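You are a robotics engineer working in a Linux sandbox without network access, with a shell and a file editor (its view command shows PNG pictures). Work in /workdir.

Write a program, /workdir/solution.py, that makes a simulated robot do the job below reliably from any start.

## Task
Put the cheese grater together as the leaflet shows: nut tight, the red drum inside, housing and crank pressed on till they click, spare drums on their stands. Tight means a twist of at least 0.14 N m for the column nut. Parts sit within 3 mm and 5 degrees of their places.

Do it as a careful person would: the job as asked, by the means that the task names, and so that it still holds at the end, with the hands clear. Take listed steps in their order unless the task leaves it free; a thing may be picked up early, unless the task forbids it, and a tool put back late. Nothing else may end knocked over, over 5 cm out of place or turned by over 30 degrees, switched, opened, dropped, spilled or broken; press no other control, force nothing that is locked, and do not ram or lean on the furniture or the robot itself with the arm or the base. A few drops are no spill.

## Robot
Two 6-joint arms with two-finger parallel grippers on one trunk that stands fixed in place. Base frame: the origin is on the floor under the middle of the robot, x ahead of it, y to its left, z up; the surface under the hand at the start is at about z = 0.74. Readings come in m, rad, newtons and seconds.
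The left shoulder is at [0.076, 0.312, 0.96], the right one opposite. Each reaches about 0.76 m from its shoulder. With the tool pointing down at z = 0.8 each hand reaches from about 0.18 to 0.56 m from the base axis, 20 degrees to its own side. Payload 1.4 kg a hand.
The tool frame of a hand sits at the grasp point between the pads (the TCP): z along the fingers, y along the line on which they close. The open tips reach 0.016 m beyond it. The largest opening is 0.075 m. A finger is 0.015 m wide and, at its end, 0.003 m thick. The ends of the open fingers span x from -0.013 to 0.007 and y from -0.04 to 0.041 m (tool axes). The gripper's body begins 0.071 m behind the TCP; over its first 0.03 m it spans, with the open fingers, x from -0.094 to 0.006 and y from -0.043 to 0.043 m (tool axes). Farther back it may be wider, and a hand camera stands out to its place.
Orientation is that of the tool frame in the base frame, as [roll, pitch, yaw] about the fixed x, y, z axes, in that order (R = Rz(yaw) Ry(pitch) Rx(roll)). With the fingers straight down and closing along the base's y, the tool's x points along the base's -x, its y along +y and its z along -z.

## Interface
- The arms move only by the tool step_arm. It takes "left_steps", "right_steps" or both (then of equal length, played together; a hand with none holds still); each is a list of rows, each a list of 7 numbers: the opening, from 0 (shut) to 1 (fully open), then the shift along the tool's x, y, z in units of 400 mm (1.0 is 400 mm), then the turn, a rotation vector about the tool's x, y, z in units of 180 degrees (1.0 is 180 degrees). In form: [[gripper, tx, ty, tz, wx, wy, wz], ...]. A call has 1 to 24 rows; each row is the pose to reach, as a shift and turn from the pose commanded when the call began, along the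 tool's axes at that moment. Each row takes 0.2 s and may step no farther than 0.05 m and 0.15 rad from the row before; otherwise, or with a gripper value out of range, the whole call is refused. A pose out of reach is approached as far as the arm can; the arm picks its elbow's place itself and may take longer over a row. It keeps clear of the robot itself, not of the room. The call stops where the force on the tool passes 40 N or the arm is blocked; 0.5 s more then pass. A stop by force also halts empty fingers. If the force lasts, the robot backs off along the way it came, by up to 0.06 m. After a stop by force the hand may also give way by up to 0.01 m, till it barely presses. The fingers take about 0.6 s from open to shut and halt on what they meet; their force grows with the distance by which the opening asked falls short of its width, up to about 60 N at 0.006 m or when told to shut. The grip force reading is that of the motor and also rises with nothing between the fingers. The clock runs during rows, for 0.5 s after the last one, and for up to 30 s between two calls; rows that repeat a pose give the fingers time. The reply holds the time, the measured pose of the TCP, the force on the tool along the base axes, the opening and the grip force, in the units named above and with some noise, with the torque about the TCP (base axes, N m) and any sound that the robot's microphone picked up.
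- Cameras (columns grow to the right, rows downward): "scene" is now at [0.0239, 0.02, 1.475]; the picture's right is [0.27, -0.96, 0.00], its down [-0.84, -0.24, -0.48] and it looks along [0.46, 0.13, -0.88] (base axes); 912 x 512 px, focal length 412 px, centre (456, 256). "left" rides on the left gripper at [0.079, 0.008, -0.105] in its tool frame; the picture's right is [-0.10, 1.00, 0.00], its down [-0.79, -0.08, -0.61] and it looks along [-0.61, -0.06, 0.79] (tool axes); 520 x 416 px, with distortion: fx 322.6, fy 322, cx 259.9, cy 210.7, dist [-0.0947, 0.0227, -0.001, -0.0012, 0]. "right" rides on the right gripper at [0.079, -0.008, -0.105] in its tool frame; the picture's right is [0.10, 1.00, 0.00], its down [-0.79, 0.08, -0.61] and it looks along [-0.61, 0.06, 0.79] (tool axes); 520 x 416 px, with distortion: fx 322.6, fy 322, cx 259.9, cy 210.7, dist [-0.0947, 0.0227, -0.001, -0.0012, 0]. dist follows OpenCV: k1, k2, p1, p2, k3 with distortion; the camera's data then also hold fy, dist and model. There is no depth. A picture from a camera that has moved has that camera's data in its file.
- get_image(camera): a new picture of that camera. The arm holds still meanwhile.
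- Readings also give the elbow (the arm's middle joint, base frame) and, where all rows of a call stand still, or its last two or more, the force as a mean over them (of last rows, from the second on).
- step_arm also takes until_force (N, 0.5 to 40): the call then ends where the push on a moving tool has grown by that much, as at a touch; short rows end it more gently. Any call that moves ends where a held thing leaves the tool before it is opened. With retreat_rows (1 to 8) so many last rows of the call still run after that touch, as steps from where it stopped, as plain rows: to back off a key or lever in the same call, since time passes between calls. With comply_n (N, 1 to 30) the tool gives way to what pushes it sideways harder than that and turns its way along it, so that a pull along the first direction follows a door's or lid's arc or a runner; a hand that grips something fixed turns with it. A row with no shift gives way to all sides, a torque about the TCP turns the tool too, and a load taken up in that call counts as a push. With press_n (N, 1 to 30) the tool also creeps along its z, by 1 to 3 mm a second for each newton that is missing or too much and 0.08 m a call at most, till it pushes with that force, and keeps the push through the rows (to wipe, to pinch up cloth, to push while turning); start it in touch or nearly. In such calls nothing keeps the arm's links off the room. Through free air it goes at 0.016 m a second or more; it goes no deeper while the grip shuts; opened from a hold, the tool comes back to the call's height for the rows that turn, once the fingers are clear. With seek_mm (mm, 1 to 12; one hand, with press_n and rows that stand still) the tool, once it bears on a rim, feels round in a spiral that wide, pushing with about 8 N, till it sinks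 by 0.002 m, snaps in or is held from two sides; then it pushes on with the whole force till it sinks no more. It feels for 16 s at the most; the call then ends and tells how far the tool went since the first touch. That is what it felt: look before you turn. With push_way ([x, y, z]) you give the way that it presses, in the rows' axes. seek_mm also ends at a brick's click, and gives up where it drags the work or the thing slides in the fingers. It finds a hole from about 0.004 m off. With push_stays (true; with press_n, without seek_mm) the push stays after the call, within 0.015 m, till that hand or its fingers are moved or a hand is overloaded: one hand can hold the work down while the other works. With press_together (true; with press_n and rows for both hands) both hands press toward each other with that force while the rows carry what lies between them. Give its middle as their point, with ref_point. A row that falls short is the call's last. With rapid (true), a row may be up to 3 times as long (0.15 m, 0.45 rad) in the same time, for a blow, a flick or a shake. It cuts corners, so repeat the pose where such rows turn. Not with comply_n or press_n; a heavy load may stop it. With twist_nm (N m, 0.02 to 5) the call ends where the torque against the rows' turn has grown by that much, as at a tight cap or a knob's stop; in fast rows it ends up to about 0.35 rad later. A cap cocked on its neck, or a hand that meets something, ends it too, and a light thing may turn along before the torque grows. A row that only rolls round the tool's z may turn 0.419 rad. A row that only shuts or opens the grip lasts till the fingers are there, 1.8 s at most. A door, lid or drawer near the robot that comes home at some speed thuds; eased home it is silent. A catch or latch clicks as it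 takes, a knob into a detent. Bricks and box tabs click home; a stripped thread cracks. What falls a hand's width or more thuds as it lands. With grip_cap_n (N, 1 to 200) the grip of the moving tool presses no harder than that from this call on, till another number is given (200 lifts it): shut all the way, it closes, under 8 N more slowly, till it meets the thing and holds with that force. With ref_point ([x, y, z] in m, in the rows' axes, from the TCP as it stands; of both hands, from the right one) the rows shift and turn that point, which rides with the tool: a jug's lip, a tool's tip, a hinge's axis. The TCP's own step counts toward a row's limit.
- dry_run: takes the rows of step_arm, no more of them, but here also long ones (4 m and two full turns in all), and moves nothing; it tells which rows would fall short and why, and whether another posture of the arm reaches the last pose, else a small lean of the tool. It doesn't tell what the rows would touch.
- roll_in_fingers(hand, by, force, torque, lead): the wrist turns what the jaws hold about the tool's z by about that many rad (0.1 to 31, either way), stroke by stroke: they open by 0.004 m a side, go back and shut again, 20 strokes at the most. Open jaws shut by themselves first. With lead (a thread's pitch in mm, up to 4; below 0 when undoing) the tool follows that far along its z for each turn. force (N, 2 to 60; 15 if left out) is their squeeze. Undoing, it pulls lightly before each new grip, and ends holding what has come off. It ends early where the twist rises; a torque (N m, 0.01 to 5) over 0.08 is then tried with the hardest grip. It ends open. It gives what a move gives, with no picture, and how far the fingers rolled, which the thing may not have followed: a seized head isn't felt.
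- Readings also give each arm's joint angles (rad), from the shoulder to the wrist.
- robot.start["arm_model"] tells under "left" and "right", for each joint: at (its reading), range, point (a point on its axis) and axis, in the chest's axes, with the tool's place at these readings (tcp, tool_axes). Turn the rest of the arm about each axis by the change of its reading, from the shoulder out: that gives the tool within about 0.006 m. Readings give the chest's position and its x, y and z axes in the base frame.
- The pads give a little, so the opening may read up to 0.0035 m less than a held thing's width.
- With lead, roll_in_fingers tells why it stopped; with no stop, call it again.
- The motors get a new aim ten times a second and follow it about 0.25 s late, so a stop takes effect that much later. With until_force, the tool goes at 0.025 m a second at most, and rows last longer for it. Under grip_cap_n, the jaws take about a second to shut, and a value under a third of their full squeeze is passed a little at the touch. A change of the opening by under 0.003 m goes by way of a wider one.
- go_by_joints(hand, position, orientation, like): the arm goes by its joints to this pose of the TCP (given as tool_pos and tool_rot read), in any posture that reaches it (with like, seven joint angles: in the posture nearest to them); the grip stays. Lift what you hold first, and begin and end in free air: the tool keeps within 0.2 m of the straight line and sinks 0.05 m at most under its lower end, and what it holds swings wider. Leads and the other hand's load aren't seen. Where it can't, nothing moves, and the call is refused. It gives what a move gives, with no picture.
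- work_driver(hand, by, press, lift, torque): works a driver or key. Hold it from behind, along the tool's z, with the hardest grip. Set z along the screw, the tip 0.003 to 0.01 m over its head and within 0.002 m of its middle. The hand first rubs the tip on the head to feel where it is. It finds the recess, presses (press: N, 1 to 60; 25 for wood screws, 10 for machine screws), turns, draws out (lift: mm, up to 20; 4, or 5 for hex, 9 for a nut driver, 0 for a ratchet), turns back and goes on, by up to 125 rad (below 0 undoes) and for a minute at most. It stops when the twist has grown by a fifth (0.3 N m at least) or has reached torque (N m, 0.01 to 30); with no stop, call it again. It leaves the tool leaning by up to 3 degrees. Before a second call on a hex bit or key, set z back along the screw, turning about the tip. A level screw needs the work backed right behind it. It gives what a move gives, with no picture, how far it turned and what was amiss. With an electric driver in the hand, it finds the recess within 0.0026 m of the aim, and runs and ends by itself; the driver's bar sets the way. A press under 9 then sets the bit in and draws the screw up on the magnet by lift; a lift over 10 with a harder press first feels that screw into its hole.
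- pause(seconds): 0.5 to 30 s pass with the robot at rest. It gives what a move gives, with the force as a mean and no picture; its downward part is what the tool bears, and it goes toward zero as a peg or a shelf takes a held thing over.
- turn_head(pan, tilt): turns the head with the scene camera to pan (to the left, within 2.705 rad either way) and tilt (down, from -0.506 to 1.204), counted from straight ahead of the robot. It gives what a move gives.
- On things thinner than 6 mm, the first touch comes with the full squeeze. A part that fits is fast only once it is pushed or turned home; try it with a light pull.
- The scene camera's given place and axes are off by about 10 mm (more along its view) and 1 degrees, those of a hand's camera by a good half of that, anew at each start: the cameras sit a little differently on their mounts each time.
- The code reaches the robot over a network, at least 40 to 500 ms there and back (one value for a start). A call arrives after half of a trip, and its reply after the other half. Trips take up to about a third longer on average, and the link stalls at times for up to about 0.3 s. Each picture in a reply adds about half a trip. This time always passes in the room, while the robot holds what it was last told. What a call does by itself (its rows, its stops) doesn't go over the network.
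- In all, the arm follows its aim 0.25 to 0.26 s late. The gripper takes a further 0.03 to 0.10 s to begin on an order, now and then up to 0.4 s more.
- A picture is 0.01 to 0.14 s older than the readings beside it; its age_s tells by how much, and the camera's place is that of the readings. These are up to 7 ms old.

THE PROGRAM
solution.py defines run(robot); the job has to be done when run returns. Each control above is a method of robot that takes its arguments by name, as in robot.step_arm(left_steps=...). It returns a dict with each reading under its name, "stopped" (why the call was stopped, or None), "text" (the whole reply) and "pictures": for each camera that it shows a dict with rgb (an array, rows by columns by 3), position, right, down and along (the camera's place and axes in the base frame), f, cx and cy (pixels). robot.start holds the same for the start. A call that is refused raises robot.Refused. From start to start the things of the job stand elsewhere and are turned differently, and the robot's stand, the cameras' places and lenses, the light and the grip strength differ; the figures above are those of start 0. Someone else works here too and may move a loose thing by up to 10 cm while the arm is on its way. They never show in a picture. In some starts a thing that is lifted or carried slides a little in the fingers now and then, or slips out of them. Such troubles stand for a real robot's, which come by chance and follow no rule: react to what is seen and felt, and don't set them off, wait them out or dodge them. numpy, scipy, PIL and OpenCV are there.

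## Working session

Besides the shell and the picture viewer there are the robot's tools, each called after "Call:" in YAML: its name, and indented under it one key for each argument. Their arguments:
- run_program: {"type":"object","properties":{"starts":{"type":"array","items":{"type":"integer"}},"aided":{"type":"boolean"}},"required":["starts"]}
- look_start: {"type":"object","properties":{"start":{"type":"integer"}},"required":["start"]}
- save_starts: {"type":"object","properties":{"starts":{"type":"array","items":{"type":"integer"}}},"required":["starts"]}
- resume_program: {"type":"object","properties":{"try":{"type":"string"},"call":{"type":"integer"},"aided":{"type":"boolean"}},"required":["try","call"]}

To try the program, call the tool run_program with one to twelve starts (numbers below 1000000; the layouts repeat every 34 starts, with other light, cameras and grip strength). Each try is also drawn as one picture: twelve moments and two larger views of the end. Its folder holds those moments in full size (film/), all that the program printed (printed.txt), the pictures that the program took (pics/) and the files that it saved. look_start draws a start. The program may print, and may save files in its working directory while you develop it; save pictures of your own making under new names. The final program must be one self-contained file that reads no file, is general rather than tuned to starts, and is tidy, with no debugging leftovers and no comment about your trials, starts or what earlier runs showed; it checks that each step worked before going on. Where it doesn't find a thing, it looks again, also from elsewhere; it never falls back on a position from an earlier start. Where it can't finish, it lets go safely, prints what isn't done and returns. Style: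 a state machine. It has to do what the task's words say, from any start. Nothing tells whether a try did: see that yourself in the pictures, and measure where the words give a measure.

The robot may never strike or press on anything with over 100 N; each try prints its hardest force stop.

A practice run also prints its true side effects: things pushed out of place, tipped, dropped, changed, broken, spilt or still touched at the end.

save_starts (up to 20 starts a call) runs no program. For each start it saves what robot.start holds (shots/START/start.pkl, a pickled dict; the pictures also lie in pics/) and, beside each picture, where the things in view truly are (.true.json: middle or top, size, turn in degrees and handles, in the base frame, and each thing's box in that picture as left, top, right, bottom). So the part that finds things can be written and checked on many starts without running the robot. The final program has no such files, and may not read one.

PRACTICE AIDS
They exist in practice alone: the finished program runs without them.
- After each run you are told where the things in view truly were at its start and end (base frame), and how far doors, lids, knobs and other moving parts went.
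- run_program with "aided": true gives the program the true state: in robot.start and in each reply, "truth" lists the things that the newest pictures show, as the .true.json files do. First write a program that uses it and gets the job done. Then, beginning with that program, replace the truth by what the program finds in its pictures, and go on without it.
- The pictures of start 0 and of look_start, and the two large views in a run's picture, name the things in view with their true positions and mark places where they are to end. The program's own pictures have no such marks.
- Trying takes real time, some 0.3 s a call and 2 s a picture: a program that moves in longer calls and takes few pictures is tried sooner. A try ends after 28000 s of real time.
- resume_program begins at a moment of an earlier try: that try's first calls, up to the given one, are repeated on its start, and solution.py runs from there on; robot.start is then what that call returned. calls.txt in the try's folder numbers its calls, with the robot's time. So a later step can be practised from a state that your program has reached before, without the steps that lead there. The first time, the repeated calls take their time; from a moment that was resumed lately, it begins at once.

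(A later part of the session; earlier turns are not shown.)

```bash
cd /workdir && cat src/m_job.py
```

```text
# ----------------------------------------------------------------------------
# The job
# ----------------------------------------------------------------------------

class Job:
    """The state machine. Each state is a method that returns the next one, or None at the end."""

    MOST_MISHAPS, MOST_REVIEWS = 7, 3

    def __init__(self, robot):
        self.world = World(robot.start)
        self.planner = Planner(self.world)
        self.driver = Driver(robot, self.world, self.planner)
        self.eyes = Eyes(robot, self.world, self.planner, self.driver)
        self.fitter = Fitter(self.world, self.planner, self.driver, self.eyes)
        self.part = self.transfer = self.joint = None
        self.mishaps = self.reviews = 0
        self.shunned, self.tight = [], False

    def step(self, state):
        try:
            return state()
        except (Mishap, np.linalg.LinAlgError) as mishap:
            return self.retry(self.recover, mishap)

    def retry(self, state, trouble):
        print(f"Trouble: {trouble}.")
        self.mishaps += 1
        return state if self.mishaps <= self.MOST_MISHAPS else self.finish

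    def survey(self):
        """Finds the base and the parts with the head's camera."""
        self.driver.park()
        for pan, tilt in ((0.0, 1.1), (0.25, 0.95), (-0.25, 0.95), (0.0, 1.2)):
            self.eyes.turn_head(pan, tilt)
            view = self.eyes.look(self.world.head)
            if self.world.find_fixtures(view):
                self.eyes.survey_parts(view)
                return self.calibrate
        raise Mishap("the base is nowhere to be seen")

    def calibrate(self):
        world = self.world
        for arm in world.arms:
            self.driver.rest(world.other(arm))
            self.eyes.calibrate(arm)
        self.eyes.sweep(world.loose)
        world.clutter = np.array([world.parts[name].middle[:2] for name in ("red drum", "crank")])
        return self.choose

    def choose(self):
        """Takes up the leaflet's next step."""
        self.part = next((part for part in self.world.parts.values() if not part.seated), None)
        self.mishaps, self.shunned, self.driver.latched = 0, [], False
        if self.part is None:
            return self.review
        return self.inspect if self.part.known and self.eyes.all_in_place() else self.search

    def search(self):
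        """Looks for the part with the head, and then with the hands: where it seems to be, where it was, all over."""
        part = self.part
        last = [np.r_[part.middle[:2], TABLE + 0.03]] if part.match else []
        self.eyes.survey_parts(self.eyes.overview())
        if self.mishaps:
            part.match = min(part.match, FAINT)
        self.eyes.sweep([part], [part.middle] * part.known + last)
        if not part.known:
            raise Mishap(f"the {part.name} is nowhere to be seen")
        return self.inspect

    def inspect(self):
        """Sees from close by how the part lies."""
        world, part = self.world, self.part
        if part.kind is CRANK:
            self.eyes.read_shaft()
        view = self.eyes.look_at(self.eyes.nearer_arm(part.middle), part.middle, 0.14 + 1.6 * part.kind.mesh.radius,
                                 lambda sight: 4 * np.abs(sight[:, 2] + 0.78), [part])
        if view is not None:
            if not (world.find(view, part, part.middle) or world.find(view, part, part.middle, 0.12, PLAIN)):
                part.known = False
                raise Mishap(f"the {part.name} is not where it was")
            self.eyes.take_stock(view, [other for other in world.loose if other is not part])
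        return self.plan

    def plan(self):
        transfer = self.planner.transfer(self.part, self.shunned)
        if transfer is None or len(self.shunned) > 2 * self.MOST_MISHAPS:
            self.part.known = False
            raise Mishap(f"no hand can take the {self.part.name} to its place")
        self.transfer = transfer
        return self.pick

    def pick(self):
        self.driver.rest(self.world.other(self.transfer.arm))
        if not self.fitter.approach(self.part, self.transfer):
            raise Mishap(f"the {self.part.name} is not where it was")
        self.shunned.append((self.transfer.arm, self.transfer.family))
        self.fitter.grasp(self.part, self.transfer)
        return self.carry

    def carry(self):
        """Takes the part to its seat, or to a stopover from which it can be taken there."""
        world, part, arm, target = self.world, self.part, self.transfer.arm, self.transfer.target
        joint = CrankJoint if part.kind is CRANK else Joint
        if world.engaged(part):
            self.joint = joint(self.fitter, arm, world.nearest_home(part))
            return self.fit
        self.fitter.lift(arm)
        for _ in range(2 * target.seat):
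            goal = self.planner.placing(arm, self.planner.seats(part))
            if goal is not None:
                self.joint = joint(self.fitter, arm, shifted(goal, KIT[part.name].short * world.way(part)))
                if self.joint.bring():
                    return self.fit
        self.joint = None
        self.fitter.set_down(arm, None if target.seat else target)
        return self.inspect

    def fit(self):
        self.joint.fit()
        self.joint = None
        return self.last_touch(self.verify)

    def last_touch(self, otherwise):
        """The state that takes the part home once the hand has let go of it, if it needs one."""
        return {"nut": self.tighten, "red drum": self.push_home}.get(self.part.name, otherwise)

    def tighten(self):
        wrench = Wrench(self.fitter, self.part)
        wrench.tighten()
        self.tight = True
        self.fitter.back_off(wrench.arm)
        return self.verify

    def push_home(self):
        prop = Prop(self.fitter, self.world.arms[0])
        prop.bring()
        prop.push(Prop.LIGHT + min(self.mishaps, 3))
        prop.leave()
        self.part.local = self.world.nearest_home(self.part)
        self.part.loosen(spread(np.array([0.5, 0.5, 2]), 0.5), self.part.T)
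        return self.verify

    def is_home(self):
        """Whether the part is at its place; one that has been fitted anew gets the benefit of the cameras' doubt."""
        step, (shift, turn) = KIT[self.part.name], self.world.misfit(self.part)
        near = shift < 2.6 + 0.3 * min(self.mishaps, 3)
        if self.part.kind is NUT:
            return near and self.tight and self.world.short(self.part) < Wrench.PROUD
        return near and turn < (2.5 if step.rub else 4) and (self.driver.latched or not step.catch)

    def verify(self):
        """Looks, from several sides if need be, whether the part is at its place."""
        world, part, arm, seen = self.world, self.part, self.transfer.arm, False
        for attempt in range(3):
            view = self.eyes.look_again(arm, part) if attempt else self.eyes.look(arm.camera)
            if view is not None and world.track_fitted(view, part):
                seen = True
                if self.is_home():
                    world.fix(part)
                    return self.choose
        if not seen:
            part.known = False
            raise Mishap(f"the {part.name} is not seen at its place")
        nearly = world.engaged(part) and world.misfit(part)[0] < 20
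        return self.retry(self.last_touch(self.plan) if nearly else self.plan, f"the {part.name} is not home")

    def review(self):
        """Clears the hands away and checks that the parts which merely stand there still do."""
        world, view = self.world, self.eyes.overview()
        self.reviews += 1
        for part in (world.parts[name] for name in ("green drum", "blue drum", "pusher", "cup")):
            if self.reviews < self.MOST_REVIEWS and world.track(view, part, [spread(2, 1)], pose(part.middle)) is False:
                self.part, part.seated = part, False
                part.ride_on(None)
                return self.verify
        return self.finish

    def free_hands(self):
        """A part that is held is left in its seat if it has entered that, and else put down."""
        joint, self.joint = self.joint, None
        for arm in sorted(self.world.arms, key=lambda arm: arm.load is None):
            if arm.load is not None:
                self.driver.grip(arm, 0.0)
            if arm.holding and not (joint and joint.entered()):
                if joint and joint.near():
                    joint.withdraw()
                if self.eyes.base_lost:
                    self.eyes.overview()
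                self.fitter.set_down(arm)
            elif arm.load is not None or arm.opening == 0 or self.planner.hemmed_in(arm):
                self.fitter.let_go(arm)

    def recover(self):
        world, part = self.world, self.part
        self.free_hands()
        if part is None:
            return self.calibrate if world.base.known else self.survey
        if self.eyes.base_lost:
            self.eyes.overview()
        if part.known and world.misfit(part)[0] < KIT[part.name].stroke / MM + 8:
            return self.verify
        return self.search

    def finish(self):
        for step in (self.free_hands, self.driver.park):
            try:
                step()
            except Mishap as mishap:
                print(f"Trouble: {mishap}.")
        missing = [part.name for part in self.world.parts.values() if not part.seated]
        print("Not done: " + ", ".join(missing) + "." if missing else "The grater is assembled.")


def run(robot):
    job = Job(robot)
    state = job.survey
    while state is not None:
        state = job.step(state)
```

```bash
cd /workdir && cat src/l_skill.py
```

```text
# ----------------------------------------------------------------------------
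# Handling the parts
# ----------------------------------------------------------------------------

class Fitter:
    """Picks parts up, carries them and fits them."""

    def __init__(self, world, planner, driver, eyes):
        self.world, self.planner, self.driver, self.eyes = world, planner, driver, eyes

    def approach(self, part, transfer):
        """Brings the open hand before its grasp. True if the part still lies there."""
        arm, T = transfer.arm, part.T @ transfer.grasp
        self.driver.travel(arm, arm.tool.joints_for(shifted(T, 0.05 * way_out(T))), opening_for(transfer.width))
        part.loosen(spread(1, 1), pose(part.middle))
        seen = self.world.track(self.eyes.look(arm.camera), part, [SHOVE], pose(part.middle))
        moved = gap(T, part.T @ transfer.grasp)
        return seen and norm(moved[:3]) < 8 * MM and norm(moved[3:]) < 8 * DEG

    def grasp(self, part, transfer):
        arm, T = transfer.arm, part.T @ transfer.grasp
        self.driver.settle(arm, T, 2 * MM)
        self.driver.grip(arm, 0.0)
        if not max(transfer.width - 6.5 * MM, 0.4 * transfer.width) < arm.width < transfer.width + 3.5 * MM:
            raise Mishap(f"the fingers closed to {arm.width / MM:.0f} mm on the {part.name}")
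        self.take_in_hand(arm, part, transfer.grasp)

    def lift(self, arm):
        self.driver.glide(arm, line(arm.tool.T, shifted(arm.tool.T, 0.04 * EZ), 12 * MM))
        self.see_load(arm)

    def take_in_hand(self, arm, part, grasp):
        """Lets a part ride on the hand, centred and squared by the pads."""
        arm.load, arm.load_width = part, arm.width
        part.ride_on(arm.tool)
        part.loosen(spread(np.array([1, 3, 1]), np.array([2, 1.5, 3])), arm.tool.T)
        J = carry(-part.local[:3, 3]) @ self.world.belief.rows(part.slot)
        H = np.linalg.inv(spread(np.array([20, 0.4, 20]), np.array([0.6, 20, 1.5])))
        self.world.belief.learn(J, H, H @ gap(part.local @ grasp, np.eye(4)))

    def follow_load(self, arm):
        """Checks that a part is still in the hand, and looks how it sits there. False if it does not show."""
        part = arm.load
        if not arm.holding:
            raise Mishap(f"the {part.name} slipped out of the fingers")
        slips = [spread(slip * np.array([1, 0.1, 1]), slip * np.array([0.1, 1.2, 0.1])) for slip in (0.5, 3, 8)]
        part.loosen(slips[0], arm.tool.T)
        return self.world.track(self.eyes.look(arm.camera), part, slips[1:], arm.tool.T) is not False

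    def see_load(self, arm):
        if not self.follow_load(arm):
            raise Mishap(f"the {arm.load.name} is not seen in the hand")

    def let_go(self, arm):
        """Opens the fingers and draws the hand back."""
        if arm.load is not None:
            arm.load.ride_on(None)
            arm.load.loosen(spread(1.5, 1.5), pose(arm.load.middle))
            arm.load = None
        if arm.opening == 0:
            self.driver.grip(arm, float(opening_for(arm.width)))
        self.back_off(arm)

    def back_off(self, arm):
        poses = line(arm.tool.T, shifted(arm.tool.T, 0.045 * way_out(arm.tool.T)), 12 * MM)
        self.driver.glide(arm, poses[:max(1, np.cumprod(arm.solve(np.array(poses))[1] > 0).sum())])

    def set_down(self, arm, station=None):
        """Puts a part down on the board, at a station if it can be left there, or else wherever it can."""
        part, planner = arm.load, self.planner
        T = planner.placing(arm, [station]) if station else None
        for any_way_up in (False, True):
            T = planner.placing(arm, planner.stopovers(part, any_way_up)) if T is None else T
        if T is None:
            raise Mishap(f"there is no place to put the {part.name} down")
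        self.driver.travel(arm, arm.tool.joints_for(shifted(T, 0.03 * EZ) @ inv(part.local)))
        self.follow_load(arm)
        self.driver.settle(arm, shifted(T, 4 * MM * EZ) @ inv(part.local), 2 * MM)
        self.driver.glide(arm, line(arm.tool.T, shifted(T, -2 * MM * EZ) @ inv(part.local), 3 * MM))
        self.let_go(arm)


class Prop:
    """A hand whose fingertips bear on the rim of the drum in the housing."""

    OPENING, LIGHT = 48 * MM, 1.5

    def __init__(self, fitter, arm):
        self.fitter, self.driver, self.world, self.arm = fitter, fitter.driver, fitter.world, arm
        self.drum = self.world.parts["red drum"]
        self.bearing = fitter.planner.bearing(arm, self.drum)
        if self.bearing is None:
            raise Mishap(f"the {arm.hand} hand has no room behind the drum")

    def hand_at(self, away):
        return self.drum.T @ shifted(self.bearing, -away * EZ)

    def bring(self):
        self.driver.travel(self.arm, self.arm.tool.joints_for(self.hand_at(20 * MM)), self.OPENING)
        self.world.track(self.fitter.eyes.look(self.arm.camera), self.drum)
        self.driver.settle(self.arm, self.hand_at(6 * MM), 2 * MM, 5 * MM)

    def aims(self, forces):
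        """Commands that push the drum towards its seat with each of some forces in turn."""
        seated = self.hand_at(-self.world.short(self.drum))
        return self.driver.aims(self.arm, [seated] * len(forces), np.outer(forces, self.drum.T[:3, 2]))

    def push(self, force):
        self.driver.play({self.arm: list(np.linspace(self.arm.aim, self.aims([force])[0], 8)[1:])})

    def leave(self):
        self.driver.glide(self.arm, line(self.arm.tool.T, self.hand_at(25 * MM), 8 * MM))


class Joint:
    """A part in a hand on its way into its seat."""

    MOST_DABS = 18

    def __init__(self, fitter, arm, goal):
        self.fitter, self.driver, self.world, self.arm, self.part = fitter, fitter.driver, fitter.world, arm, arm.load
        self.step, self.support = KIT[self.part.name], self.world.support(self.part)
        self.way, self.goal = self.world.way(self.part), inv(self.support.T) @ goal

    def hand_at(self, height, aside=0.0):
        """The pose of the hand that has the part so far short of its seat."""
        return shifted(self.support.T @ self.goal, aside - height * self.way) @ inv(self.part.local)

    def height(self):
        """How far the part is short of its seat."""
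        return gap(self.part.T, self.support.T @ self.goal)[:3] @ self.way

    def aside(self, misses):
        """A place on a spiral across the way in."""
        return (misses > 2) * (0.9 + 0.1 * misses) * MM * frame_z(self.way) @ rot(EZ * 2.4 * misses) @ EX

    def near(self):
        return norm(gap(self.part.T, self.support.T @ self.goal)[:3]) < self.step.stroke + self.step.hover

    def entered(self):
        """Whether the part is so far in that it stays there by itself."""
        deep = self.height() < 0.4 * self.step.stroke + self.step.short
        return self.driver.latched or (deep and self.world.engaged(self.part))

    def withdraw(self):
        self.driver.relax(self.arm)
        way = (self.height() - self.step.stroke - self.step.hover) * self.way
        self.driver.glide(self.arm, line(self.arm.tool.T, shifted(self.arm.tool.T, way), 5 * MM))

    def bring(self):
        """Carries the part to the start of its way in. False if it has turned in the fingers meanwhile."""
        T = self.hand_at(self.step.stroke + self.step.hover)
        self.driver.travel(self.arm, self.arm.tool.joints_for(T))
        self.fitter.see_load(self.arm)
        return norm(gap(T, self.hand_at(0))[3:]) < 4 * DEG

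    def watch(self):
        """Learns anew where the hand is: from its own camera, the head's, and the other hand's on another side."""
        world, eyes = self.world, self.fitter.eyes
        self.arm.tool.distrust(0.13)
        self.fitter.see_load(self.arm)
        world.track(eyes.look(world.head), self.part, least=FAIR)
        point = (self.support.T @ self.goal)[:3, 3] - self.step.stroke * self.way
        own = unit(np.cross(point - self.arm.camera.T[:3, 3], self.way))
        fingers = self.arm.tool.T[:3, 2]
        view = eyes.look_at(world.other(self.arm), point, 0.2,
                            lambda sight: 5 * np.abs(np.abs(sight @ own) - 0.8) + 2 * sight @ fingers,
                            [self.support, self.part])
        if view is not None:
            world.track(view, self.part, least=FAIR)

    def advance(self, height, aside=0.0):
        start = self.height()
        heights = np.r_[np.linspace(start, height, 2 + int(abs(height - start) / (3 * MM))), height]
        self.driver.glide(self.arm, [self.hand_at(h, aside) for h in heights])
        self.world.base.loosen(0.1 * SLIDE, self.world.base.T)

    def insert(self):
        """Feeds the part in by short dabs; where it is held up, it is dabbed around that place."""
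        step = self.step
        level, end, misses = min(step.stroke, self.height() + 3 * MM), step.short + step.catch + 2.2 * MM, 0
        while level > end:
            if misses > self.MOST_DABS:
                raise Mishap(f"the {self.part.name} does not go in")
            aside = self.aside(misses)
            if level == step.stroke:
                self.driver.settle(self.arm, self.hand_at(level + 4 * MM, aside), step=5 * MM)
            elif misses:
                self.advance(level + 4 * MM, aside)
            if misses % 6 == 2:
                self.watch()
            elif misses % 2 == 0 and (misses or level == step.stroke):
                self.fitter.see_load(self.arm)
            self.advance(max(level - 12 * MM, step.short - 4 * MM), aside)
            height = self.height()
            level, misses = (height, 0) if height < max(level - 5 * MM, end) else (level, misses + 1)
            if misses and height < step.slide:
                return

    def aims(self, forces, rolls=0.0):
        """Commands that push the part along its way with each of some forces, and roll it about that way."""
        T, axle = self.hand_at(self.height()), (self.support.T @ self.goal)[:3, 3]
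        poses = [turned(T, roll * self.way, axle) for roll in np.broadcast_to(rolls, len(forces))]
        return {self.arm: self.driver.aims(self.arm, poses, np.outer(forces, self.way))}

    def push(self, forces, rolls=0.0):
        self.driver.play(self.aims(np.array(forces, float), rolls))

    def press(self):
        """Presses the part on, harder and harder, till it clicks; if it stays silent, a light pull tries it."""
        for force in range(6, 25, 4):
            self.push([force - 3, force - 1, force])
            if self.driver.latched:
                break
        self.push([force / 2, 0])
        if not self.driver.latched:
            self.push([-1.5, -3, -3])
            self.driver.latched = self.height() < 4 * MM
        self.driver.relax(self.arm)
        if not self.driver.latched:
            raise Mishap(f"the {self.part.name} does not click")

    def rub(self):
        """Moves the part round in small circles under a light push, so that it settles into a shallow seat."""
        radii = self.step.rub * np.r_[0.5, np.ones(9), np.linspace(0.8, 0, 5)]
        circle = [radius * frame_z(self.way) @ rot(EZ * 0.8 * k) @ EX for k, radius in enumerate(radii)]
        self.driver.glide(self.arm, [self.hand_at(1.5 * MM, aside) for aside in circle], 2.0 * self.way)
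        self.world.base.loosen(SLIDE, self.world.base.T)

    def fit(self):
        self.insert()
        if self.step.rub:
            self.rub()
        if self.step.catch:
            self.press()
        self.fitter.let_go(self.arm)


class CrankJoint(Joint):
    """The crank on its way onto the shaft, while the other hand keeps the drum from giving way."""

    MOST_DABS, ON = 12, 6.5 * MM

    def __init__(self, fitter, arm, goal):
        super().__init__(fitter, arm, goal)
        self.prop = None

    def aims(self, forces, rolls=0.0):
        return {**super().aims(forces, rolls), self.prop.arm: self.prop.aims(forces.clip(0) + Prop.LIGHT)}

    def leeway(self, most):
        """How far, up to some angle, the hand has room to roll the crank about the shaft."""
        arm, rolls = self.arm, np.linspace(0, most, 9)
        axle = (self.support.T @ self.goal)[:3, 3]
        T = np.array([turned(self.hand_at(5 * MM), roll * self.way, axle) for roll in rolls[1:]])
        q, room = arm.solve(T)
        clear = Obstacles.around(self.world, arm).clearance(*arm.beads(T, q, arm.width))
        return rolls[np.cumprod((room > 0.02) & (clear > -2 * MM)).sum()]

    def worm_on(self, most):
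        """Rocks the crank on the end of the shaft till the hexagons mate. True if they do."""
        roll = 0.0
        self.push([1, 2, 3, 3])
        for way in (1, -1):
            if self.height() > self.ON:
                last, roll = roll, self.leeway(way * most)
                rolls = np.linspace(last, roll, 2 + int(abs(roll - last) / (3 * DEG)))
                self.push(np.full(len(rolls), 3), rolls)
        if self.height() <= self.ON:
            self.goal = self.goal @ pose(R=rot(-EZ * roll))
        return self.height() <= self.ON

    def insert(self):
        for misses in range(self.MOST_DABS):
            if self.height() > self.ON:
                self.driver.settle(self.arm, self.hand_at(self.step.stroke + 5 * MM, self.aside(misses)), step=5 * MM)
                self.fitter.see_load(self.arm)
                self.advance(self.step.stroke - 3 * MM, self.aside(misses))
            if self.worm_on((12 + 18 * (misses % 2)) * DEG):
                return
            self.push([1.5, 0])
        raise Mishap("the crank does not go on")

    def fit(self):
        self.prop = Prop(self.fitter, self.world.other(self.arm))
        self.prop.bring()
        self.prop.push(Prop.LIGHT)
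        super().fit()
        self.prop.leave()


class Wrench:
    """A hand that turns the nut in strokes. Its squeeze is such that it slips once the nut is tight."""

    SQUEEZE, TIGHT, MOST_TURNS, PROUD = 34, 0.21, 10, 1.5 * MM

    def __init__(self, fitter, nut):
        self.fitter, self.driver, self.world, self.nut = fitter, fitter.driver, fitter.world, nut
        self.arm, self.poses = fitter.planner.stroke(nut)
        if self.arm is None:
            raise Mishap("no hand has room to turn the nut")

    def path(self):
        count = len(self.poses)
        return self.world.base.T @ self.poses[np.r_[0:count - 1:2, count - 1]]

    def stands_proud(self):
        """Looks whether the nut is still above its seat, as far as that can be seen from here."""
        world, nut = self.world, self.nut
        nut.put(world.base, shifted(world.seat(nut), 3 * MM * EZ), spread(np.array([0.3, 0.3, 4]), 0.3))
        seen = world.track(self.fitter.eyes.look(self.arm.camera), nut)
        nut.ride_on(None)
        return seen and world.short(nut) > self.PROUD

    def stroke(self, rows=None):
        """Grips, turns, opens and turns back. Gives the torque at the end of the turn."""
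        arm, driver, path = self.arm, self.driver, self.path()[:rows]
        try:
            driver.grip(arm, 0.0, self.SQUEEZE, path[1:], -1.0 * EZ)
            twist = arm.twist
        except Slip:
            twist = self.TIGHT
        if arm.width < 20 * MM:
            raise Mishap("the fingers do not find the nut on its stud")
        if twist >= self.TIGHT:
            driver.relax(arm)
        driver.grip(arm, NUT_OPENING, then=path[-2::-1])
        self.world.base.loosen(0.2 * SLIDE, self.world.base.T)
        driver.learn_drag(arm, arm.tool.joints_for(path[0]), 0.5)
        return twist

    def tighten(self):
        arm, driver, above = self.arm, self.driver, shifted(self.path(), 0.035 * way_out(self.path()))
        entry = arm.solve(above)[1].argmax()
        driver.rest(self.world.other(arm))
        driver.travel(arm, arm.tool.joints_for(above[entry]), NUT_OPENING)
        self.stands_proud()
        driver.settle(arm, self.path()[entry], 2 * MM)
        driver.glide(arm, self.path()[entry::-1])
        per_turn = 2 * np.pi / norm(gap(self.poses[0], self.poses[-1])[3:])
        for count in range(1, int(self.MOST_TURNS * per_turn)):
            firm = self.stroke() >= self.TIGHT
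            proud = (firm or count % min(int(per_turn), 8) == 0) and self.stands_proud()
            if firm and not proud and np.median([self.stroke(5) for _ in range(3)]) >= self.TIGHT:
                return
        raise Mishap("the nut does not get tight")
```

```bash
cd /workdir && cat dev/tw.py; python3 dev/tw.py 038 | cut -c1-260; python3 dev/tw.py 037 | cut -c1-260; ls; ls dev; cat notes* 2>/dev/null | head -50
```

```text
import glob,re,numpy as np,sys
np.set_printoptions(precision=2,suppress=True,linewidth=200)
for f in sorted(x for g in sys.argv[1].split(',') for x in glob.glob(f'/workdir/runs/{g}*/o.txt')):
    s=open(f).read(); m=re.findall(r'twist (-?[\d.]+)',s)
    if len(m)<10: continue
    t=np.array(m,float); y=re.findall(r'truth nut \[.*, (.*)\] (.*) ',s)
    print(f.split('/')[-2],len(t),'free %.2f+-%.2f max %.2f'%(np.median(t[:-5]),t[:-5].std(),t[:-5].max()),t[-5:],[b for a,b in y[-2:]])
038_start215 43 free 0.08+-0.03 max 0.17 [0.18 0.24 0.24 0.24 0.33] ['-157.0', '-158.0']
038_start219 25 free 0.08+-0.02 max 0.10 [0.09 0.36 0.3  0.32 0.31] ['121.0', '119.0']
038_start220 24 free 0.07+-0.02 max 0.11 [0.01 0.28 0.35 0.34 0.32] ['19.0', '9.0']
038_start221 25 free 0.08+-0.03 max 0.13 [0.14 0.23 0.46 0.44 0.29] ['-131.0', '-133.0']
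038_start222 31 free 0.08+-0.03 max 0.15 [0.07 0.32 0.18 0.41 0.44] ['176.0', '149.0']
038_start223 24 free 0.05+-0.02 max 0.09 [0.04 0.23 0.39 0.33 0.36] ['-89.0', '-103.0']
038_start224 24 free 0.05+-0.02 max 0.10 [0.02 0.31 0.37 0.35 0.4 ] ['95.0', '90.0']
038_start225 25 free 0.04+-0.03 max 0.08 [0.05 0.35 0.32 0.42 0.31] ['-49.0', '-53.0']
038_start226 25 free 0.07+-0.03 max 0.12 [0.08 0.35 0.31 0.32 0.31] ['167.0', '165.0']
038_start227 24 free 0.05+-0.02 max 0.11 [0.06 0.26 0.33 0.28 0.27] ['-2.0', '-13.0']
037_start209 24 free 0.06+-0.02 max 0.12 [0.03 0.43 0.44 0.24 0.4 ] ['-160.0', '169.0']
037_start210 24 free 0.05+-0.03 max 0.15 [0.07 0.29 0.37 0.4  0.47] ['-97.0', '-104.0']
037_start211 34 free 0.08+-0.03 max 0.12 [0.04 0.36 0.21 0.25 0.37] ['140.0', '130.0']
037_start212 24 free 0.07+-0.02 max 0.10 [0.02 0.34 0.41 0.36 0.42] ['30.0', '26.0']
037_start213 148 free 0.06+-0.03 max 0.12 [0.09 0.22 0.46 0.22 0.29] ['20.0', '16.0']
037_start214 24 free 0.07+-0.02 max 0.10 [0.07 0.25 0.4  0.32 0.24] ['-77.0', '-86.0']
037_start215 46 free 0.06+-0.03 max 0.12 [0.2  0.43 0.37 0.34 0.38] ['-47.0', '-48.0']
037_start216 43 free 0.07+-0.03 max 0.14 [0.19 0.39 0.35 0.18 0.36] ['80.0', '79.0']
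037_start217 88 free 0.07+-0.03 max 0.14 [0.19 0.33 0.33 0.31 0.35] ['83.0', '81.0']
037_start218 25 free 0.08+-0.03 max 0.12 [0.14 0.33 0.41 0.38 0.4 ] ['-80.0', '-81.0']
dev
pics
runs
shots
solution.py
src
start0
v
bf.py
c1.py
c3.py
c4.py
c5.py
c6.py
calls.py
cut.sh
e1.py
e2.py
e3.py
e4.py
e5.py
e6.py
ed.py
fake.py
fr.py
geo.py
heads.pkl
hy.py
k0.py
leaf.pkl
leaf.py
lib.py
lint.py
mk.py
mont.py
rd.py
rel.py
replay.py
seats.py
sfm.py
show.py
six.py
st.py
sum.py
sum.sh
t1.py
t10.py
t11.py
t12.py
t13.py
t14.py
t15.py
t16.py
t17.py
t2.py
t3.py
t4.py
t40.py
t41.py
t42.py
t43.py
t44.py
t45.py
t46.py
t47.py
t48.py
t49.py
t5.py
t50.py
t51.py
t6.py
t7.py
t8.py
t9.py
tab.py
tail.py
tw.py
x0.py
x1.py
x2.py
zz.py
```

```bash
cd /workdir && cat src/j_move.py; grep -n "twist" src/g_body.py
```

```text
# ----------------------------------------------------------------------------
# Moving the arms
# ----------------------------------------------------------------------------

class Mishap(Exception):
    """A step did not work."""


class Slip(Mishap):
    """A call ended because what the fingers held did not follow them."""


def line(A, B, step):
    """Poses from A, which is left out, to B."""
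    d = gap(A, B)
    count = 1 + int(max(norm(d[:3]), 0.15 * norm(d[3:])) / step)
    return [nudged(A, d * k / count) for k in range(1, count + 1)]


class Driver:
    """Moves the arms by their joint angles, allowing for the joints' friction and softness.

    `latched` tells that a catch has been heard to take and has not let go since.
    """

    STIFFNESS = np.array([80, 80, 80, 10, 10, 10])
    FRICTION, FRICTION_PER_LOAD = np.array([0.25, 0.2, 0.25, 0.04, 0.04, 0.04]), 0.066
    LEARNING = np.array([0.15, 0.35, 0.35, 0.2, 0.15, 0.1])
    PART_WEIGHT = 0.5

    def __init__(self, robot, world, planner):
        self.robot, self.world, self.planner = robot, world, planner
        self.latched = False

    def call(self, control, **arguments):
        try:
            reply = getattr(self.robot, control)(**arguments)
        except self.robot.Refused as refusal:
            raise Mishap(f"{control} was refused: {refusal}") from None
        for arm in self.world.arms:
            arm.read(reply)
        for sound in re.findall(r"\b(snap|click|pop)", reply["text"]):
            self.latched = sound != "pop"
        return reply

    def aim_for(self, arm, q, lead, push=0.0):
        """The command that brings the joints to q when they move in the directions of lead."""
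        friction = self.FRICTION + self.FRICTION_PER_LOAD * np.abs(arm.tool.factors(q)[1])
        force = push + self.PART_WEIGHT * EZ * (arm.load is not None)
        torque = lead * friction + arm.chain.jacobian(q)[:3].T @ force
        return q + torque / self.STIFFNESS + ((1 - lead) * arm.drag[0] + (1 + lead) * arm.drag[1]) / 2

    def anchor(self, arm):
        """Gives an arm a known commanded pose, where it stands, for later rows to count from."""
        if arm.anchored:
            return
        aim = self.aim_for(arm, arm.q, 0)
        T = arm.chain.forward(aim)
        self.call("go_by_joints", hand=arm.hand, position=T[:3, 3].tolist(),
                  orientation=Rotation.from_matrix(T[:3, :3]).as_euler("xyz").tolist(),
                  like=np.insert(aim, 2, 0).tolist())
        arm.aim, arm.anchored = aim, True

    @staticmethod
    def rows_needed(arm, a, b):
        """The length of a move between two postures, in rows."""
        T = [arm.chain.forward(q) for q in np.linspace(a, b, 2 + int(norm(b - a) / 0.1))]
        steps = np.array([gap(A, B) for A, B in zip(T, T[1:])]).reshape(-1, 2, 3)
        return len(steps) * (np.linalg.norm(steps, axis=2) / [0.047, 0.14]).max()

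    def play(self, routes, **options):
        """Commands each arm through its postures, with as many rows between them as they need."""
        for arm in routes:
            self.anchor(arm)
        routes = {arm: np.clip(route, arm.chain.low + 0.003, arm.chain.high - 0.003) for arm, route in routes.items()}
        rows = {arm: [q for a, b in zip([arm.aim, *route], route)
                      for q in np.linspace(a, b, 2 + int(self.rows_needed(arm, a, b)))[1:]]
                for arm, route in routes.items()}
        count = max(map(len, rows.values()))
        for first in range(0, count, 24):
            chunks = {arm: (qs + qs[-1:] * count)[first:min(first + 24, count)] for arm, qs in rows.items()}
            steps = {}
            for arm, chunk in chunks.items():
                moves = inv(arm.chain.forward(arm.aim)) @ [arm.chain.forward(q) for q in chunk]
                steps[arm.hand + "_steps"] = [np.r_[arm.opening / OPEN, D[:3, 3] / 0.4, rotvec(D) / np.pi].tolist()
                                              for D in moves]
            reply = self.call("step_arm", **steps, **options)
            short = "out of reach" in reply["text"]
            for arm, chunk in chunks.items():
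                arm.aim, arm.anchored = chunk[-1], not (short or reply["stopped"])
            if reply["stopped"]:
                raise (Slip if "left the tool" in reply["stopped"] else Mishap)(reply["stopped"])
            if short and (first + 24 < count or any(norm(arm.aim - arm.q) > 0.2 for arm in chunks)):
                raise Mishap("a pose was out of reach")

    def travel(self, arm, goal, opening=None):
        """Takes an arm to a posture through free air."""
        self.anchor(arm)
        route = self.planner.path(arm, goal, max(arm.width, opening or 0))
        if route is None:
            raise Mishap(f"the {arm.hand} arm has no free way")
        last = goal - [q for q in (arm.q + 1e-6, *route) if norm(q - goal) > 0][-1]
        arm.lead = np.tanh(last / 0.005)
        aim, row = self.aim_for(arm, goal, arm.lead), last / max(self.rows_needed(arm, goal - last, goal), 1)
        arm.opening = arm.opening if opening is None else opening
        self.play({arm: [q for q in route if norm(q - goal) > 0] + [aim - 0.6 * row, aim - 0.15 * row, aim]})
        self.learn_drag(arm, goal, 0.4)

    def rest(self, arm):
        if min(norm(arm.q - REST), norm(arm.q - PARKED)) > 0.2:
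            self.travel(arm, REST)

    def park(self):
        """Swings both arms out of the head's sight."""
        if self.world.base.known:
            for arm in sorted(self.world.arms, key=lambda arm: self.planner.path(arm, REST, arm.width) is None):
                self.rest(arm)
        self.play({arm: [PARKED] for arm in self.world.arms})

    def learn_drag(self, arm, goal, trust=1.0):
        """Learns from a free move how much more or less than expected each joint trails."""
        ways = np.maximum([-arm.lead, arm.lead], 0)
        arm.drag = arm.drag + ways * trust * self.LEARNING * (np.clip(goal - arm.q, -0.015, 0.015) - 0.1 * arm.drag)

    def aims(self, arm, poses, push=0.0):
        """Commands that take the hand through true poses, in each of which it is to exert a force."""
        route, q = [], arm.q
        for T, force in zip(poses, np.broadcast_to(push, (len(poses), 3))):
            target = arm.tool.joints_for(T)
            arm.lead = np.clip(arm.lead + (target - q) / 0.002, -1, 1)
            route.append(self.aim_for(arm, target, arm.lead, force))
            q = target
        return route

    def glide(self, arm, poses, push=0.0):
        self.play({arm: self.aims(arm, poses, push)})

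    def relax(self, arm):
        """Takes the push off a hand that bears on something."""
        arm.lead = 0 * arm.lead
        self.play({arm: list(np.linspace(arm.aim, self.aim_for(arm, arm.q, 0), 4)[1:])})

    def settle(self, arm, T, tolerance=1.5 * MM, step=15 * MM):
        """Takes the hand straight to a true pose in free air, and corrects it until it is there."""
        for _ in range(3):
            miss = gap(arm.tool.T, T)
            if max(norm(miss[:3]), 0.06 * norm(miss[3:])) < tolerance:
                break
            self.glide(arm, line(arm.tool.T, T, step))
            if arm.force > 12 and norm(gap(arm.tool.T, T)[:3]) > 5 * MM:
                self.relax(arm)
                raise Mishap(f"something is in the {arm.hand} hand's way")
            self.learn_drag(arm, arm.tool.joints_for(T))

    def grip(self, arm, opening, squeeze=200, then=(), push=0.0):
        """Opens or shuts the fingers, and then takes the hand through some true poses."""
        self.anchor(arm)
        arm.opening = opening
        self.play({arm: [arm.aim] + self.aims(arm, then, push)}, grip_cap_n=squeeze)
77:        self.force, self.twist = norm(reply[self.hand + "_ft_force"]), reply[self.hand + "_wrist_torque"][2]
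```

```bash
cd /workdir && ls runs/039_start332/pics | grep png | tail -50 | tr '\n' ' '; sed -n 262,325p runs/039_start332/calls.txt | tr '\n' ';'; cat dev/mont.py
```

```text
235_left.png 238_left.png 249_left.png 253_left.png 254_scene.png 257_right.png 259_right.png 261_right.png 263_right.png 267_right.png 269_right.png 272_left.png 278_right.png 288_right.png 289_scene.png 291_right.png 292_scene.png 295_right.png 297_right.png 302_right.png 305_right.png 310_right.png 316_right.png 323_scene.png 325_right.png 327_right.png 329_right.png 333_right.png 335_right.png 337_right.png 338_scene.png 342_right.png 343_scene.png 346_left.png 350_right.png 355_right.png 358_right.png 362_right.png 368_right.png 369_scene.png 371_left.png 379_right.png 380_scene.png 383_left.png 385_left.png 389_left.png 391_left.png 394_left.png 399_left.png 403_scene.png 262 638.9 s step_arm;263 639.0 s get_image;264 640.8 s step_arm;265 641.6 s step_arm;266 643.2 s step_arm;267 645.1 s step_arm;268 645.3 s get_image;269 646.9 s step_arm;270 648.8 s step_arm;271 648.9 s get_image;272 650.6 s step_arm;273 651.9 s step_arm;274 652.7 s step_arm;275 654.4 s step_arm;276 654.6 s get_image;277 656.3 s step_arm;278 657.5 s step_arm;279 658.4 s step_arm;280 660.1 s step_arm;281 660.2 s get_image;282 661.9 s step_arm;283 663.1 s step_arm;284 664.2 s step_arm;285 665.6 s step_arm;286 668.1 s step_arm;287 670.4 s step_arm;288 670.5 s get_image;289 675.5 s step_arm;290 675.6 s get_image;291 681.7 s step_arm;292 681.8 s get_image;293 688.1 s step_arm;294 688.2 s get_image;295 690.0 s step_arm;296 691.6 s step_arm;297 693.0 s step_arm;298 693.2 s get_image;299 698.4 s step_arm;300 698.5 s get_image;301 700.9 s step_arm;302 701.0 s get_image;303 701.6 s get_image;304 705.5 s step_arm;305 706.5 s step_arm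;306 707.9 s step_arm;307 708.1 s get_image;308 710.1 s get_image;309 714.4 s step_arm;310 718.1 s step_arm;311 718.3 s get_image;312 732.2 s step_arm;313 738.1 s step_arm;314 739.3 s step_arm;315 739.4 s get_image;316 741.2 s step_arm;317 742.1 s step_arm;318 743.1 s step_arm;319 744.6 s step_arm;320 744.7 s get_image;321 749.3 s step_arm;322 749.4 s get_image;323 751.0 s step_arm;324 751.8 s step_arm;325 752.8 s step_arm;import sys,cv2,numpy as np,os
# usage: mont.py out cols scale files...
out,cols,sc=sys.argv[1],int(sys.argv[2]),float(sys.argv[3])
ims=[]
for f in sys.argv[4:]:
    im=cv2.imread(f)
    if 'scene' not in f and 'film' not in f and not os.environ.get('NOROT'): im=im[::-1,::-1].copy()
    im=cv2.resize(im,None,fx=sc,fy=sc,interpolation=cv2.INTER_CUBIC if sc>1 else cv2.INTER_AREA)
    cv2.putText(im,os.path.basename(f)[:-4],(3,14),0,0.5,(0,255,255),1); ims.append(im)
h=max(i.shape[0] for i in ims);w=max(i.shape[1] for i in ims)
ims=[np.pad(i,((0,h-i.shape[0]),(0,w-i.shape[1]),(0,0))) for i in ims]
while len(ims)%cols: ims.append(ims[0]*0)
cv2.imwrite(out,np.vstack([np.hstack(ims[i:i+cols]) for i in range(0,len(ims),cols)]))
```

```bash
cd /workdir/runs/039_start332/pics && python3 /workdir/dev/mont.py /workdir/v/a.png 4 0.65 295_right.png 297_right.png 302_right.png 305_right.png 310_right.png 316_right.png 325_right.png 327_right.png 329_right.png 333_right.png 335_right.png 337_right.png
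```

```text
(no output)
```

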